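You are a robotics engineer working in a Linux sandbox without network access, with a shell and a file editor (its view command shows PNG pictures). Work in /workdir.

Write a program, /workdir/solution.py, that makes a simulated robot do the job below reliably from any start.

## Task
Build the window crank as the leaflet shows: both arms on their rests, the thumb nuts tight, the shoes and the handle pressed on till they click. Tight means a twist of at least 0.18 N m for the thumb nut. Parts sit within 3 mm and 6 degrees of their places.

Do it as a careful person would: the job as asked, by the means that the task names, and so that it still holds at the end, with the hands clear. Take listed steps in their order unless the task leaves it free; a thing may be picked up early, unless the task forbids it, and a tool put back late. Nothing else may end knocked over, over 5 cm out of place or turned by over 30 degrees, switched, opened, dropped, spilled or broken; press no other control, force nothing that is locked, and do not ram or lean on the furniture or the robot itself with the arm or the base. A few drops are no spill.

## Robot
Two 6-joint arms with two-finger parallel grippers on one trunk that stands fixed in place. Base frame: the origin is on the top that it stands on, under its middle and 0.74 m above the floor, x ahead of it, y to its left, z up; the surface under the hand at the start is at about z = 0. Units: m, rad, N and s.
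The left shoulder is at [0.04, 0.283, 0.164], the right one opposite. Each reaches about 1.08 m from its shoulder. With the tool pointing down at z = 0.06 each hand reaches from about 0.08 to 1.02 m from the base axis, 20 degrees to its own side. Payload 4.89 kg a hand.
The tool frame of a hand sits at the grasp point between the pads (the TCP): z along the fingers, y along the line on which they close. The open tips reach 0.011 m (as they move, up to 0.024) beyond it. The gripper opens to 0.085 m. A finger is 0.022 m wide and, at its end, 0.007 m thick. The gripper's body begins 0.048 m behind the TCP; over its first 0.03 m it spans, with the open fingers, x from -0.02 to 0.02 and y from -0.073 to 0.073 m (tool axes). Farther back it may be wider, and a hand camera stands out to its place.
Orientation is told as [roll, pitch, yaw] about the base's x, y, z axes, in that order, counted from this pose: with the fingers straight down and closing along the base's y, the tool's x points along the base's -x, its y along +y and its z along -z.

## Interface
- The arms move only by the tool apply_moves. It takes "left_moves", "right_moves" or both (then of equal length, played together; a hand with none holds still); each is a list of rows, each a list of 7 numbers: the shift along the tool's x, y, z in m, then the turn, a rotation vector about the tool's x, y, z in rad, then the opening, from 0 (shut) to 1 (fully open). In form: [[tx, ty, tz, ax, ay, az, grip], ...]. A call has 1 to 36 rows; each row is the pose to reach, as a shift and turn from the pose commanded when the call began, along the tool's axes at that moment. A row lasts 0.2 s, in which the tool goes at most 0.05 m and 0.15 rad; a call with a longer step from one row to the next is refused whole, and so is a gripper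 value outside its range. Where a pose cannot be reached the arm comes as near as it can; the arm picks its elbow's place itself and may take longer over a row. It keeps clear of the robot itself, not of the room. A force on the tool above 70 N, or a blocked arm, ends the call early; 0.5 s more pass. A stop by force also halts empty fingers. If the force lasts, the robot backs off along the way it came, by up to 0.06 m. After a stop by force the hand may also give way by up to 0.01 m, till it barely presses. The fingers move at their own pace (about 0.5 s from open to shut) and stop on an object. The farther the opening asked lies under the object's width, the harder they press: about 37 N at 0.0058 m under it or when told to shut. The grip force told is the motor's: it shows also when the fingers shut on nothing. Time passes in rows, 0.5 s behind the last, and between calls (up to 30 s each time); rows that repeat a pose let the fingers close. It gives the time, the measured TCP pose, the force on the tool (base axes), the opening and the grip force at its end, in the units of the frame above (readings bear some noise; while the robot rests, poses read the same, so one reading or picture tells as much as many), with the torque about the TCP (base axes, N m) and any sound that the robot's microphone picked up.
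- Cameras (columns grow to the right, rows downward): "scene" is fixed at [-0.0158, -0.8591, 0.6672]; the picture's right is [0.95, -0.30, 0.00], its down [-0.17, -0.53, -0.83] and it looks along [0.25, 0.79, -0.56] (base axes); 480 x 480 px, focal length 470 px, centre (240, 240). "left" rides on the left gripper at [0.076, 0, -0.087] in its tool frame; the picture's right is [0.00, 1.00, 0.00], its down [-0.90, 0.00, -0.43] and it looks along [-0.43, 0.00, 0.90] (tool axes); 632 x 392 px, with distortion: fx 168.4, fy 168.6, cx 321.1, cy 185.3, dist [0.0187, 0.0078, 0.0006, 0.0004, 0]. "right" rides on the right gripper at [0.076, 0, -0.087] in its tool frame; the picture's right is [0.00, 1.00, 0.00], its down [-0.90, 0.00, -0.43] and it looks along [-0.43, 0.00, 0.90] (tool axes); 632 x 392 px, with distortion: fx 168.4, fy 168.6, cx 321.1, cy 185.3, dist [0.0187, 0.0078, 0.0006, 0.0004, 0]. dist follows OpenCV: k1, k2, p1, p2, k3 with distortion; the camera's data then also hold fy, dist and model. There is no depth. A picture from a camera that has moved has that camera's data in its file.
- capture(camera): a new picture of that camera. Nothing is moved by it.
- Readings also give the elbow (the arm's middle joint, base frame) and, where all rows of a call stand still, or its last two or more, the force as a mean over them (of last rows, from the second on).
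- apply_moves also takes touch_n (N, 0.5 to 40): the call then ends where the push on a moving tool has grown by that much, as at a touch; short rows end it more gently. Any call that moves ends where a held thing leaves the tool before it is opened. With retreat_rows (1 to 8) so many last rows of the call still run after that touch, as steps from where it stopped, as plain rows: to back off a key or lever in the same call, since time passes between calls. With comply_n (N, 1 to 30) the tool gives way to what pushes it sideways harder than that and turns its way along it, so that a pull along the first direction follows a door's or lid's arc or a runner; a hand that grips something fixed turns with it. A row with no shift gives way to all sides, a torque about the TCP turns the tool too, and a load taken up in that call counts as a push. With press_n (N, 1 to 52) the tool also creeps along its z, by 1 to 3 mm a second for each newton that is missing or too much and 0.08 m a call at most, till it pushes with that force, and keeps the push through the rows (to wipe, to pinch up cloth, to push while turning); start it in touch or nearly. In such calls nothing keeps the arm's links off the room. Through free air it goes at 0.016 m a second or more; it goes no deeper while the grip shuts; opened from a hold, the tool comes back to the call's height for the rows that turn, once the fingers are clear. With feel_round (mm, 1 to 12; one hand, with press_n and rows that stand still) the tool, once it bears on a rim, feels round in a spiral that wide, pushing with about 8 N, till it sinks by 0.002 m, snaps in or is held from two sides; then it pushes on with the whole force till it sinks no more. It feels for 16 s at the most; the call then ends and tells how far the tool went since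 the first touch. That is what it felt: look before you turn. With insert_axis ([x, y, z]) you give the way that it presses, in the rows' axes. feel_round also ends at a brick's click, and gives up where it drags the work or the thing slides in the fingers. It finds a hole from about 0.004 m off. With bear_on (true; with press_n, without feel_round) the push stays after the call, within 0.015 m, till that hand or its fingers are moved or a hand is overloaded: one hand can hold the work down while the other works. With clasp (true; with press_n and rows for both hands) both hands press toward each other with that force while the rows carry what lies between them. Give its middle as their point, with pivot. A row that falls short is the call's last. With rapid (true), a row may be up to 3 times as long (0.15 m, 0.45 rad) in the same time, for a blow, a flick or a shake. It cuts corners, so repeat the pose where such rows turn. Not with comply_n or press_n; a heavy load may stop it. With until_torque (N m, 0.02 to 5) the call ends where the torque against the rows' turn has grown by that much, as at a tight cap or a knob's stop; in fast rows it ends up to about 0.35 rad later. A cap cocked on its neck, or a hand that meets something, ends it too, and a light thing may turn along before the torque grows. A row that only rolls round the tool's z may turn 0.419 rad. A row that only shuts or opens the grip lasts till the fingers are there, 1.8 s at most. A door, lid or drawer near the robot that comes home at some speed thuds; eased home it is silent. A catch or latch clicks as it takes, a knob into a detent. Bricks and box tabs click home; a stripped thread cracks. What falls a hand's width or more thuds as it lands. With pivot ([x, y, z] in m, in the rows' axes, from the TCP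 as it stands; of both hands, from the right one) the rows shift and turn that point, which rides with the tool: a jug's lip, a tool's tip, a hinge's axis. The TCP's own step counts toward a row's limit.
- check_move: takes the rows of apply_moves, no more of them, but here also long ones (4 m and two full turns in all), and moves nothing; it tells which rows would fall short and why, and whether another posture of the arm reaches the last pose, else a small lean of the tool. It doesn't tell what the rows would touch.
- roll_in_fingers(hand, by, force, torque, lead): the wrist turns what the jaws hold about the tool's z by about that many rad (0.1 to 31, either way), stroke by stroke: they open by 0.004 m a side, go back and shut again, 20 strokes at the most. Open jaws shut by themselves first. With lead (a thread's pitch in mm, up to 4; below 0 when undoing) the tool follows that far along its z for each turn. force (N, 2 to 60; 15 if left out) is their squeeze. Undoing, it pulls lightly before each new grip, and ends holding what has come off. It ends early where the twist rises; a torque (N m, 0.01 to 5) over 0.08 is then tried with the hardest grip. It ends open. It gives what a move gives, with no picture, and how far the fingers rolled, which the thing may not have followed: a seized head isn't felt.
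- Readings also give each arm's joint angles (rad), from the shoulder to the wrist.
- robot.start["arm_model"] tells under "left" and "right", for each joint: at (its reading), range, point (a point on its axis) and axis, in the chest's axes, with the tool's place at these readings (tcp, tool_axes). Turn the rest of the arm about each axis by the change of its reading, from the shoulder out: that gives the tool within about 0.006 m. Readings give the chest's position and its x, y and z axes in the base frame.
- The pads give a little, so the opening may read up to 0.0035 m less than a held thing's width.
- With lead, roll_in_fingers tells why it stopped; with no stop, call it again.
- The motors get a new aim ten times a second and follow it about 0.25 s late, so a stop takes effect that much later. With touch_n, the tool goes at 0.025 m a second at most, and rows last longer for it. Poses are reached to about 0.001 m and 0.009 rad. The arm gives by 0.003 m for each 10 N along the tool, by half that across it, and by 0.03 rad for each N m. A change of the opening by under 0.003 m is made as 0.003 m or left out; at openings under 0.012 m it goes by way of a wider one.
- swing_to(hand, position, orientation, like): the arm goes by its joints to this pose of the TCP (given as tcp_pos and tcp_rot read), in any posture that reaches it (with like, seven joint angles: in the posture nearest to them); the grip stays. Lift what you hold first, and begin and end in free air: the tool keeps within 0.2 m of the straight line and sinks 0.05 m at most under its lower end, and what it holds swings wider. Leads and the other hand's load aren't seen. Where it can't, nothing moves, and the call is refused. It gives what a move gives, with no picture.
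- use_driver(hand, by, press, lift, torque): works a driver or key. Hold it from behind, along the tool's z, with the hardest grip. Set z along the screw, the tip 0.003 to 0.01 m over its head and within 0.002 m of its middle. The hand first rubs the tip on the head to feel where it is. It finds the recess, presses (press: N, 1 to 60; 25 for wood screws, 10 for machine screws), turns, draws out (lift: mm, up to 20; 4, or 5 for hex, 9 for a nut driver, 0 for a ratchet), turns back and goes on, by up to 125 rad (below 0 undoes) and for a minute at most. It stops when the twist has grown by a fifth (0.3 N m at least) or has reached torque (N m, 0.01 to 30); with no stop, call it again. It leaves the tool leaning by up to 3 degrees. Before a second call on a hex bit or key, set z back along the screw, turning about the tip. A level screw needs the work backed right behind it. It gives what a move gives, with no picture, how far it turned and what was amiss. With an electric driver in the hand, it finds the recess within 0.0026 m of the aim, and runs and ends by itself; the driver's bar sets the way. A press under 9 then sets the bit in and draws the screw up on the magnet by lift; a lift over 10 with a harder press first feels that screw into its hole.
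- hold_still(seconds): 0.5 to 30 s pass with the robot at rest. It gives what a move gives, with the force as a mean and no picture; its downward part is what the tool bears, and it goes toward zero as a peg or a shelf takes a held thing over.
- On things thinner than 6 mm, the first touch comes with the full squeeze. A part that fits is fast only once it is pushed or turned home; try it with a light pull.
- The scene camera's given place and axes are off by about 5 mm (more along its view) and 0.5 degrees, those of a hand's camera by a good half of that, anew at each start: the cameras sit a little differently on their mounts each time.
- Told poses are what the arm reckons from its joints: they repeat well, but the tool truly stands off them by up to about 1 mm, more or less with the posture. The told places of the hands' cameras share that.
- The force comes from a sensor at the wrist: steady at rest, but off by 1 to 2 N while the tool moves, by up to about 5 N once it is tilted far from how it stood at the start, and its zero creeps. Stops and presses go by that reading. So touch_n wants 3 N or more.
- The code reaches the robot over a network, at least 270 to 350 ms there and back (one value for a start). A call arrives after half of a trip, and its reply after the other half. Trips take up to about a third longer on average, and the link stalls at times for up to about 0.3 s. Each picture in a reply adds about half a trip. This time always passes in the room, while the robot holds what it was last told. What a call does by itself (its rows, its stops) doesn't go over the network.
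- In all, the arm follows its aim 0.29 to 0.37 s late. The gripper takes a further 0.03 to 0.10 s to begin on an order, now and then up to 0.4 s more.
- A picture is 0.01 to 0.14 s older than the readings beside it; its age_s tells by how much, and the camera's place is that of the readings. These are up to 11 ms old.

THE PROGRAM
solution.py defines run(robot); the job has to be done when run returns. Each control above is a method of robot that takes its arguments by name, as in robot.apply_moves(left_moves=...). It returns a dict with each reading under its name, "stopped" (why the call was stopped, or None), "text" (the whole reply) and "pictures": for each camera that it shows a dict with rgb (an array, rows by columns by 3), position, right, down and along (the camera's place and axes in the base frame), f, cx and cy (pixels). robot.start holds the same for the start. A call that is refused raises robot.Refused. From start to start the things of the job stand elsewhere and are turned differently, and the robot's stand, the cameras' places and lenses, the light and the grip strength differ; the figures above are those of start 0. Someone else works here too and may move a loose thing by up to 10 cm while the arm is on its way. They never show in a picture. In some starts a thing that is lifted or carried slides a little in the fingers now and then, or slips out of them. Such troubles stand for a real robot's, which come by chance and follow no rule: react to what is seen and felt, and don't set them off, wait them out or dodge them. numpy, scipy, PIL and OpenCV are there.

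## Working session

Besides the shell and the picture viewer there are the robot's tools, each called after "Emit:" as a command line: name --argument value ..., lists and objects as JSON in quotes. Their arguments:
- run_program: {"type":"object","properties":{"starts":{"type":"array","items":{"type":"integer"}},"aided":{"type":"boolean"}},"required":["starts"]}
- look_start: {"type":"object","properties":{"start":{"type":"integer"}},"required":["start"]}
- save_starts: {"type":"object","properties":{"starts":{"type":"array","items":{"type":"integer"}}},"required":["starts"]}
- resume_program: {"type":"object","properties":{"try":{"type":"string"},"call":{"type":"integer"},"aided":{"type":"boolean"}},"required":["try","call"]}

Start 0 reads:
clock: 0.0
left_tcp_pos: [0.5174, 0.2172, 0.3711]
left_tcp_rot: [0.0, 0.002, 0.002]
left_force: [0.0, 0.0, 0.0]
left_wrist_torque: [0.0, 0.0, 0.0]
left_opening: 0.0853
left_grip_force: 0.0
left_joint angles: [0.147, -0.021, 0.0, 1.529, 1.506, 1.569, 0.147]
left_elbow: [0.0499, 0.4139, 0.5888]
right_tcp_pos: [0.5363, -0.1675, 0.3428]
right_tcp_rot: [0.002, -0.002, 0.0]
right_force: [0.0, 0.0, 0.0]
right_wrist_torque: [0.0, 0.0, 0.0]
right_opening: 0.0853
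right_grip_force: 0.1
right_joint angles: [0.236, 0.07, 0.0, 1.51, 1.581, 1.569, 0.236]
right_elbow: [0.087, -0.4062, 0.5878]
chest position: [0.0001, 0.0, 0.164]
chest axes: [[1.0, 0.0, 0.0], [0.0, 1.0, 0.0], [0.0, 0.0, 1.0]]
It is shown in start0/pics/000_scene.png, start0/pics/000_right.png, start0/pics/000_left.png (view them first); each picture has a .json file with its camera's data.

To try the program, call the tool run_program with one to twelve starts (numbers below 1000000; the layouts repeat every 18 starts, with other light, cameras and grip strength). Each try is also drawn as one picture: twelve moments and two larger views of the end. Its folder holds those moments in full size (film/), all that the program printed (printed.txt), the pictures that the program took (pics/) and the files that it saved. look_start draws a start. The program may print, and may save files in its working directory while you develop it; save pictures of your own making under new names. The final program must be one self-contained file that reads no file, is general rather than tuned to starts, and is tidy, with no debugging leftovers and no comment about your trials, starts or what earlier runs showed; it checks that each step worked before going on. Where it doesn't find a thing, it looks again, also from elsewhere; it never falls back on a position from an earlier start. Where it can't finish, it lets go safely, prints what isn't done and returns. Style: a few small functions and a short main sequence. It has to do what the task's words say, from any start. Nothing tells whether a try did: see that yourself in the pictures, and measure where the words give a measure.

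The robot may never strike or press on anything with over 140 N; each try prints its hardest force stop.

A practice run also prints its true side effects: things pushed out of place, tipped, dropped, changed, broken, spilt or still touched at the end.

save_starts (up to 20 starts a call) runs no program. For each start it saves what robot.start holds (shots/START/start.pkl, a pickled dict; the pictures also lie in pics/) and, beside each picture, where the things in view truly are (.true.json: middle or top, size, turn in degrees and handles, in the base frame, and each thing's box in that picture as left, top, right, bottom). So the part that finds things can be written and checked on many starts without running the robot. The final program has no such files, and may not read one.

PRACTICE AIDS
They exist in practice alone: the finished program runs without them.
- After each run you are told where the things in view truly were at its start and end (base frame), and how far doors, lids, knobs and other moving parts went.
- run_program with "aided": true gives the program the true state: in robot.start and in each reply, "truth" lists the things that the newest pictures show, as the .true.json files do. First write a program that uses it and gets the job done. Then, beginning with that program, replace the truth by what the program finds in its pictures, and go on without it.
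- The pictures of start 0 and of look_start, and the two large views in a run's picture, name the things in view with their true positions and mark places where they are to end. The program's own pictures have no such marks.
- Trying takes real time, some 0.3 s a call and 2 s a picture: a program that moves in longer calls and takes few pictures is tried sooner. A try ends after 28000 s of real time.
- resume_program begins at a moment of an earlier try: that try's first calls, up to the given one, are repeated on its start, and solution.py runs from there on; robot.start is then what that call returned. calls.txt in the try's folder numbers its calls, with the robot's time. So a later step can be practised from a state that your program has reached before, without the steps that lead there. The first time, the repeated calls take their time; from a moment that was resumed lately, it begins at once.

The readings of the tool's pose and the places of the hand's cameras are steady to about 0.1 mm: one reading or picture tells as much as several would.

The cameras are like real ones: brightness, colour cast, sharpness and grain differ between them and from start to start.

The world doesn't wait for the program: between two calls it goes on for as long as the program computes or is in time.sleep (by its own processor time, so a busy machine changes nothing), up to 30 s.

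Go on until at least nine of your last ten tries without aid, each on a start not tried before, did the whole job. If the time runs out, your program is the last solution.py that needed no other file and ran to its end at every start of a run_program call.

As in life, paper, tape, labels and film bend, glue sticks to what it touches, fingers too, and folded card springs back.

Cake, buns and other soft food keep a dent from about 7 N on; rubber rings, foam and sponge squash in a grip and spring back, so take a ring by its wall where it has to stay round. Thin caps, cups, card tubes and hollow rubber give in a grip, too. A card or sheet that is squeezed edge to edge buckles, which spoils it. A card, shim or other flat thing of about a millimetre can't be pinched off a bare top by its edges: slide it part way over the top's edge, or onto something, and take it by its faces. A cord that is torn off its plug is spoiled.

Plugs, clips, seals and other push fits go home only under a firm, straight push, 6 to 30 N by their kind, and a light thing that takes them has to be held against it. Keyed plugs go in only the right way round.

```bash
cd /workdir; ls -laR . | head -50; cat start0/pics/*.json; nproc; free -g; python3 -V; pip list 2>/dev/null
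```

```text
.:
total 16
drwxr-xr-x  4 agent agent 4096 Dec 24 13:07 .
drwxr-xr-x 22 root  root  4096 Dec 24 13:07 ..
drwxr-xr-x  2 agent agent 4096 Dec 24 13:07 pics
drwxr-xr-x  3 agent agent 4096 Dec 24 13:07 start0

./pics:
total 8
drwxr-xr-x 2 agent agent 4096 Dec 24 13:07 .
drwxr-xr-x 4 agent agent 4096 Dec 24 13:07 ..

./start0:
total 12
drwxr-xr-x 3 agent agent 4096 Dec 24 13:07 .
drwxr-xr-x 4 agent agent 4096 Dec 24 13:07 ..
drwxr-xr-x 2 agent agent 4096 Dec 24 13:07 pics

./start0/pics:
total 1064
drwxr-xr-x 2 agent agent   4096 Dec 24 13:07 .
drwxr-xr-x 3 agent agent   4096 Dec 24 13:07 ..
-rw-r--r-- 1 agent agent    268 Jan  1  1970 000_left.json
-rw-r--r-- 1 agent agent 352705 Jan  1  1970 000_left.png
-rw-r--r-- 1 agent agent    271 Jan  1  1970 000_right.json
-rw-r--r-- 1 agent agent 386777 Jan  1  1970 000_right.png
-rw-r--r-- 1 agent agent    200 Jan  1  1970 000_scene.json
-rw-r--r-- 1 agent agent 323454 Jan  1  1970 000_scene.png
{"position": [0.441, 0.2177, 0.458], "right": [-0.001, 1.0, -0.0005], "down": [0.9033, 0.0011, 0.4289], "along": [0.4289, -0.0, -0.9033], "f": 168.4, "cx": 321.1, "cy": 185.3, "fy": 168.6, "dist": [0.0187, 0.0078, 0.0006, 0.0004, 0], "model": "radial", "age_s": 0.099}{"position": [0.46, -0.1677, 0.4289], "right": [-0.0005, 1.0, 0.0019], "down": [0.9018, -0.0003, 0.4322], "along": [0.4322, 0.002, -0.9018], "f": 168.4, "cx": 321.1, "cy": 185.3, "fy": 168.6, "dist": [0.0187, 0.0078, 0.0006, 0.0004, 0], "model": "radial", "age_s": 0.097}{"position": [-0.0158, -0.8591, 0.6672], "right": [0.9538, -0.3003, 0.0], "down": [-0.1682, -0.5344, -0.8283], "along": [0.2488, 0.7901, -0.5602], "f": 470.0, "cx": 240.0, "cy": 240.0, "age_s": 0.097}2
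               total        used        free      shared  buff/cache   available
Mem:               3           0           3           0           0           3
Swap:              0           0           0
Python 3.13.15
```

View /workdir/start0/pics/000_scene.png

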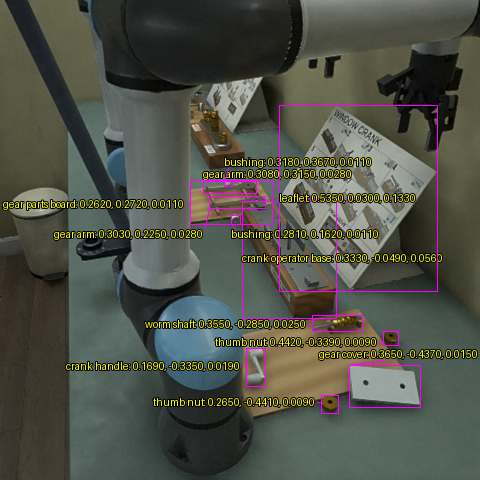

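View /workdir/start0/pics/000_right.png

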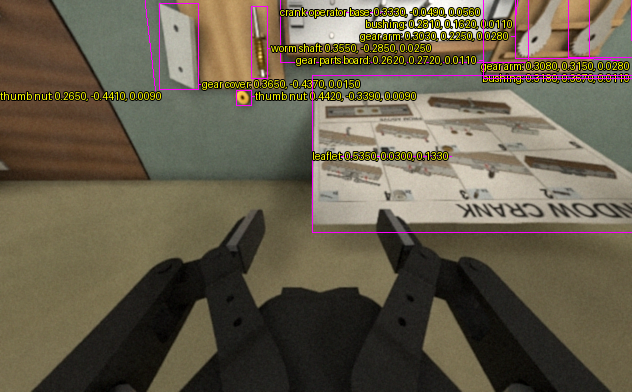

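View /workdir/start0/pics/000_left.png

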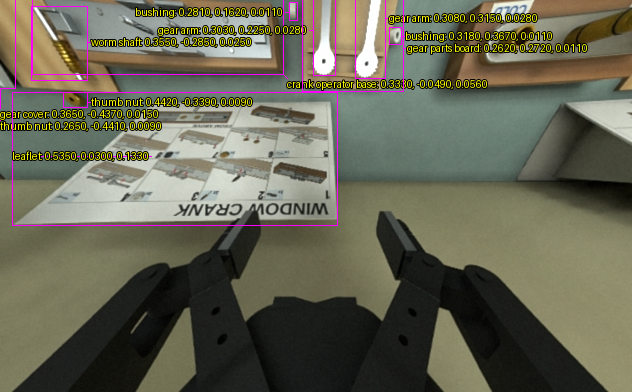

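Emit:
save_starts --starts '[0,1,2,3,4,5,6,7,8,9,10,11,12,13,14,15,16,17]'

```text
shots/0: start.pkl, pics/000_scene.true.json, pics/000_right.true.json, pics/000_left.true.json
shots/1: start.pkl, pics/000_scene.true.json, pics/000_right.true.json, pics/000_left.true.json
shots/2: start.pkl, pics/000_scene.true.json, pics/000_right.true.json, pics/000_left.true.json
shots/3: start.pkl, pics/000_scene.true.json, pics/000_right.true.json, pics/000_left.true.json
shots/4: start.pkl, pics/000_scene.true.json, pics/000_right.true.json, pics/000_left.true.json
shots/5: start.pkl, pics/000_scene.true.json, pics/000_right.true.json, pics/000_left.true.json
shots/6: start.pkl, pics/000_scene.true.json, pics/000_right.true.json, pics/000_left.true.json
shots/7: start.pkl, pics/000_scene.true.json, pics/000_right.true.json, pics/000_left.true.json
shots/8: start.pkl, pics/000_scene.true.json, pics/000_right.true.json, pics/000_left.true.json
shots/9: start.pkl, pics/000_scene.true.json, pics/000_right.true.json, pics/000_left.true.json
shots/10: start.pkl, pics/000_scene.true.json, pics/000_right.true.json, pics/000_left.true.json
shots/11: start.pkl, pics/000_scene.true.json, pics/000_right.true.json, pics/000_left.true.json
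shots/12: start.pkl, pics/000_scene.true.json, pics/000_right.true.json, pics/000_left.true.json
shots/13: start.pkl, pics/000_scene.true.json, pics/000_right.true.json, pics/000_left.true.json
shots/14: start.pkl, pics/000_scene.true.json, pics/000_right.true.json, pics/000_left.true.json
shots/15: start.pkl, pics/000_scene.true.json, pics/000_right.true.json, pics/000_left.true.json
shots/16: start.pkl, pics/000_scene.true.json, pics/000_right.true.json, pics/000_left.true.json
shots/17: start.pkl, pics/000_scene.true.json, pics/000_right.true.json, pics/000_left.true.json
```

Emit:
look_start --start 1

```text
clock: 0.0
left_tcp_pos: [0.4878, 0.3744, 0.3157]
left_tcp_rot: [0.0, 0.002, 0.0]
left_force: [0.0, 0.0, 0.0]
left_wrist_torque: [0.0, 0.0, 0.0]
left_opening: 0.0853
left_grip_force: 0.2
left_joint angles: [-0.211, -0.195, 0.0, 1.824, 1.628, 1.571, -0.211]
left_elbow: [-0.0188, 0.3961, 0.5809]
right_tcp_pos: [0.5601, -0.0311, 0.3235]
right_tcp_rot: [0.0, 0.0, 0.0]
right_force: [0.0, 0.0, 0.0]
right_wrist_torque: [0.0, 0.0, 0.0]
right_opening: 0.0853
right_grip_force: 0.1
right_joint angles: [0.449, 0.304, 0.0, 1.278, 1.581, 1.571, 0.449]
right_elbow: [0.1709, -0.359, 0.5701]
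chest position: [0.0, 0.0001, 0.1639]
chest axes: [[1.0, 0.0, 0.0], [0.0, 1.0, 0.0], [0.0, 0.0, 1.0]]
pictures: runs/002_start1/pics/000_scene.png, runs/002_start1/pics/000_right.png, runs/002_start1/pics/000_left.png
```

```bash
cd /workdir; cat shots/0/pics/000_scene.true.json; echo; python3 -c "
import pickle
d=pickle.load(open('shots/0/start.pkl','rb'))
for k,v in d.items():
    if k=='pictures':
        for c,p in v.items(): print(c,{a:(b if a!='rgb' else b.shape) for a,b in p.items()})
    else: print(k,repr(v))
"; python3 -c "import cv2,scipy,numpy,PIL;print(cv2.__version__,scipy.__version__,numpy.__version__,PIL.__version__)"; python3 -c "import matplotlib"; which gcc
```

```text
{"time_s": 0.0, "things": [{"name": "crank operator base", "centre": [0.333, -0.049, 0.056], "size": [0.36, 0.09, 0.113], "yaw": -90.0, "tilt": 0, "foot_top_z": [0.0, 0.113], "box": [242, 201, 336, 318]}, {"name": "bushing", "centre": [0.281, 0.162, 0.011], "size": [0.021, 0.021, 0.012], "yaw": 177.0, "tilt": 90, "foot_top_z": [0.0, 0.021], "box": [231, 215, 240, 224]}, {"name": "gear arm", "centre": [0.308, 0.315, 0.028], "size": [0.157, 0.043, 0.014], "yaw": 177.0, "tilt": 0, "foot_top_z": [0.021, 0.035], "box": [203, 181, 256, 193]}, {"name": "bushing", "centre": [0.318, 0.367, 0.011], "size": [0.021, 0.021, 0.012], "yaw": -97.0, "tilt": 36, "foot_top_z": [0.0, 0.023], "box": [224, 181, 232, 186]}, {"name": "gear arm", "centre": [0.303, 0.225, 0.028], "size": [0.157, 0.043, 0.014], "yaw": 177.0, "tilt": 0, "foot_top_z": [0.021, 0.035], "box": [209, 196, 265, 208]}, {"name": "worm shaft", "centre": [0.355, -0.285, 0.025], "size": [0.016, 0.016, 0.102], "yaw": -90.0, "tilt": 90, "foot_top_z": [0.017, 0.033], "box": [312, 315, 362, 331]}, {"name": "gear cover", "centre": [0.365, -0.437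, 0.015], "size": [0.112, 0.058, 0.018], "yaw": 161.0, "tilt": 17, "foot_top_z": [-0.007, 0.036], "box": [349, 365, 420, 407]}, {"name": "thumb nut", "centre": [0.265, -0.441, 0.009], "size": [0.025, 0.025, 0.017], "yaw": 176.0, "tilt": 0, "foot_top_z": [0.0, 0.017], "box": [321, 395, 338, 413]}, {"name": "thumb nut", "centre": [0.442, -0.339, 0.009], "size": [0.025, 0.025, 0.017], "yaw": -85.0, "tilt": 0, "foot_top_z": [0.0, 0.017], "box": [383, 331, 398, 345]}, {"name": "crank handle", "centre": [0.169, -0.335, 0.019], "size": [0.019, 0.072, 0.046], "yaw": -21.0, "tilt": 90, "foot_top_z": [0.009, 0.028], "box": [246, 348, 265, 386]}, {"name": "leaflet", "centre": [0.535, 0.03, 0.133], "size": [0.42, 0.193, 0.265], "yaw": -89.0, "tilt": 0, "foot_top_z": [0.0, 0.265], "box": [279, 105, 437, 291]}, {"name": "gear parts board", "centre": [0.262, 0.272, 0.011], "size": [0.18, 0.29, 0.021], "yaw": -93.0, "tilt": 0, "foot_top_z": [0.0, 0.021], "box": [190, 180, 272, 224]}]}
stopped None
text 'clock: 0.0\nleft_tcp_pos: [0.5174, 0.2172, 0.3711]\nleft_tcp_rot: [0.0, 0.002, 0.002]\nleft_force: [0.0, 0.0, 0.0]\nleft_wrist_torque: [0.0, 0.0, 0.0]\nleft_opening: 0.0853\nleft_grip_force: 0.0\nleft_joint angles: [0.147, -0.021, 0.0, 1.529, 1.506, 1.569, 0.147]\nleft_elbow: [0.0499, 0.4139, 0.5888]\nright_tcp_pos: [0.5363, -0.1675, 0.3428]\nright_tcp_rot: [0.002, -0.002, 0.0]\nright_force: [0.0, 0.0, 0.0]\nright_wrist_torque: [0.0, 0.0, 0.0]\nright_opening: 0.0853\nright_grip_force: 0.1\nright_joint angles: [0.236, 0.07, 0.0, 1.51, 1.581, 1.569, 0.236]\nright_elbow: [0.087, -0.4062, 0.5878]\nchest position: [0.0001, 0.0, 0.164]\nchest axes: [[1.0, 0.0, 0.0], [0.0, 1.0, 0.0], [0.0, 0.0, 1.0]]'
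clock 0.0
left_tcp_pos [0.5174, 0.2172, 0.3711]
left_tcp_rot [0.0, 0.002, 0.002]
left_force [0.0, 0.0, 0.0]
left_wrist_torque [0.0, 0.0, 0.0]
left_opening 0.0853
left_grip_force 0.0
left_joint angles [0.147, -0.021, 0.0, 1.529, 1.506, 1.569, 0.147]
left_elbow [0.0499, 0.4139, 0.5888]
right_tcp_pos [0.5363, -0.1675, 0.3428]
right_tcp_rot [0.002, -0.002, 0.0]
right_force [0.0, 0.0, 0.0]
right_wrist_torque [0.0, 0.0, 0.0]
right_opening 0.0853
right_grip_force 0.1
right_joint angles [0.236, 0.07, 0.0, 1.51, 1.581, 1.569, 0.236]
right_elbow [0.087, -0.4062, 0.5878]
chest position [0.0001, 0.0, 0.164]
chest axes [[1.0, 0.0, 0.0], [0.0, 1.0, 0.0], [0.0, 0.0, 1.0]]
scene {'position': array([-0.0158, -0.8591,  0.6672]), 'right': array([ 0.9538, -0.3003,  0.    ]), 'down': array([-0.1682, -0.5344, -0.8283]), 'along': array([ 0.2488,  0.7901, -0.5602]), 'f': 470.0, 'cx': 240.0, 'cy': 240.0, 'age_s': 0.097, 'rgb': (480, 480, 3)}
right {'position': array([ 0.46  , -0.1677,  0.4289]), 'right': array([-5.0e-04,  1.0e+00,  1.9e-03]), 'down': array([ 9.018e-01, -3.000e-04,  4.322e-01]), 'along': array([ 0.4322,  0.002 , -0.9018]), 'f': 168.4, 'cx': 321.1, 'cy': 185.3, 'fy': 168.6, 'dist': array([0.0187, 0.0078, 0.0006, 0.0004, 0.    ]), 'model': 'radial', 'age_s': 0.097, 'rgb': (392, 632, 3)}
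left {'position': array([0.441 , 0.2177, 0.458 ]), 'right': array([-1.e-03,  1.e+00, -5.e-04]), 'down': array([0.9033, 0.0011, 0.4289]), 'along': array([ 0.4289, -0.    , -0.9033]), 'f': 168.4, 'cx': 321.1, 'cy': 185.3, 'fy': 168.6, 'dist': array([0.0187, 0.0078, 0.0006, 0.0004, 0.    ]), 'model': 'radial', 'age_s': 0.099, 'rgb': (392, 632, 3)}
arm_model {'left': {'at': [0.14591, -0.02042, 0.0, 1.52873, 1.50604, 1.56975, 0.14696], 'range': [[-2.96706, 2.96706], [-1.65806, 1.95477], [0.0, 0.0], [0.03491, 2.86234], [-1.15192, 4.76475], [-2.96706, 2.96706], [-3.05433, 3.05433]], 'point': [[0.06, 0.42, 0.0], [0.0399, 0.2835, 0.0], [0.0399, 0.2835, 0.0], [0.0504, 0.4143, 0.4249], [0.4375, 0.3575, 0.4494], [0.419, 0.2318, 0.4494], [0.5177, 0.2172, 0.3492]], 'axis': [[0.0, 0.0, -1.0], [0.1454, 0.9894, 0.0], [0.0, 0.0, 0.0], [0.1454, 0.9894, 0.0], [-0.1454, -0.9894, 0.0], [0.9894, -0.1454, -0.0023], [0.0025, 0.0008, 1.0]], 'slides': [False, False, False, False, False, False, False], 'tcp': [0.5174, 0.2171, 0.2071], 'tool_axes': [[-1.0, -0.001, 0.0025], [-0.001, 1.0, -0.0008], [-0.0025, -0.0008, -1.0]]}, 'right': {'at': [0.23579, 0.06964, 0.0, 1.51006, 1.58109, 1.5694, 0.23562], 'range': [[-2.96706, 2.96706], [-1.65806, 1.95477], [0.0, 0.0], [0.03491, 2.86234], [-1.15192, 4.76475], [-2.96706, 2.96706], [-3.05433, 3.05433]], 'point': [[0.06, -0.42, 0.0], [0.0278, -0.2858, 0.0], [0.0278, -0.2858, 0.0], [0.0871, -0.4063, 0.424], [0.4683, -0.3147, 0.4205], [0.4386, -0.1912, 0.4205], [0.5359, -0.1677, 0.3207]], 'axis': [[0.0, 0.0, 1.0], [-0.2337, 0.9723, 0.0], [0.0, 0.0, 0.0], [-0.2337, 0.9723, 0.0], [0.2337, -0.9723, 0.0], [-0.9723, -0.2337, -0.0015], [0.0011, 0.0017, -1.0]], 'slides': [False, False, False, False, False, False, False], 'tcp': [0.5361, -0.1674, 0.1786], 'tool_axes': [[-1.0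, -0.0003, -0.0011], [-0.0003, 1.0, 0.0017], [0.0011, 0.0017, -1.0]]}}
4.12.0 1.16.1 2.3.5 12.3.0Traceback (most recent call last):
  File "<string>", line 1, in <module>
    import matplotlib
ModuleNotFoundError: No module named 'matplotlib'
which: no gcc in (/usr/local/sbin:/usr/local/bin:/usr/sbin:/usr/bin:/sbin:/bin)
```

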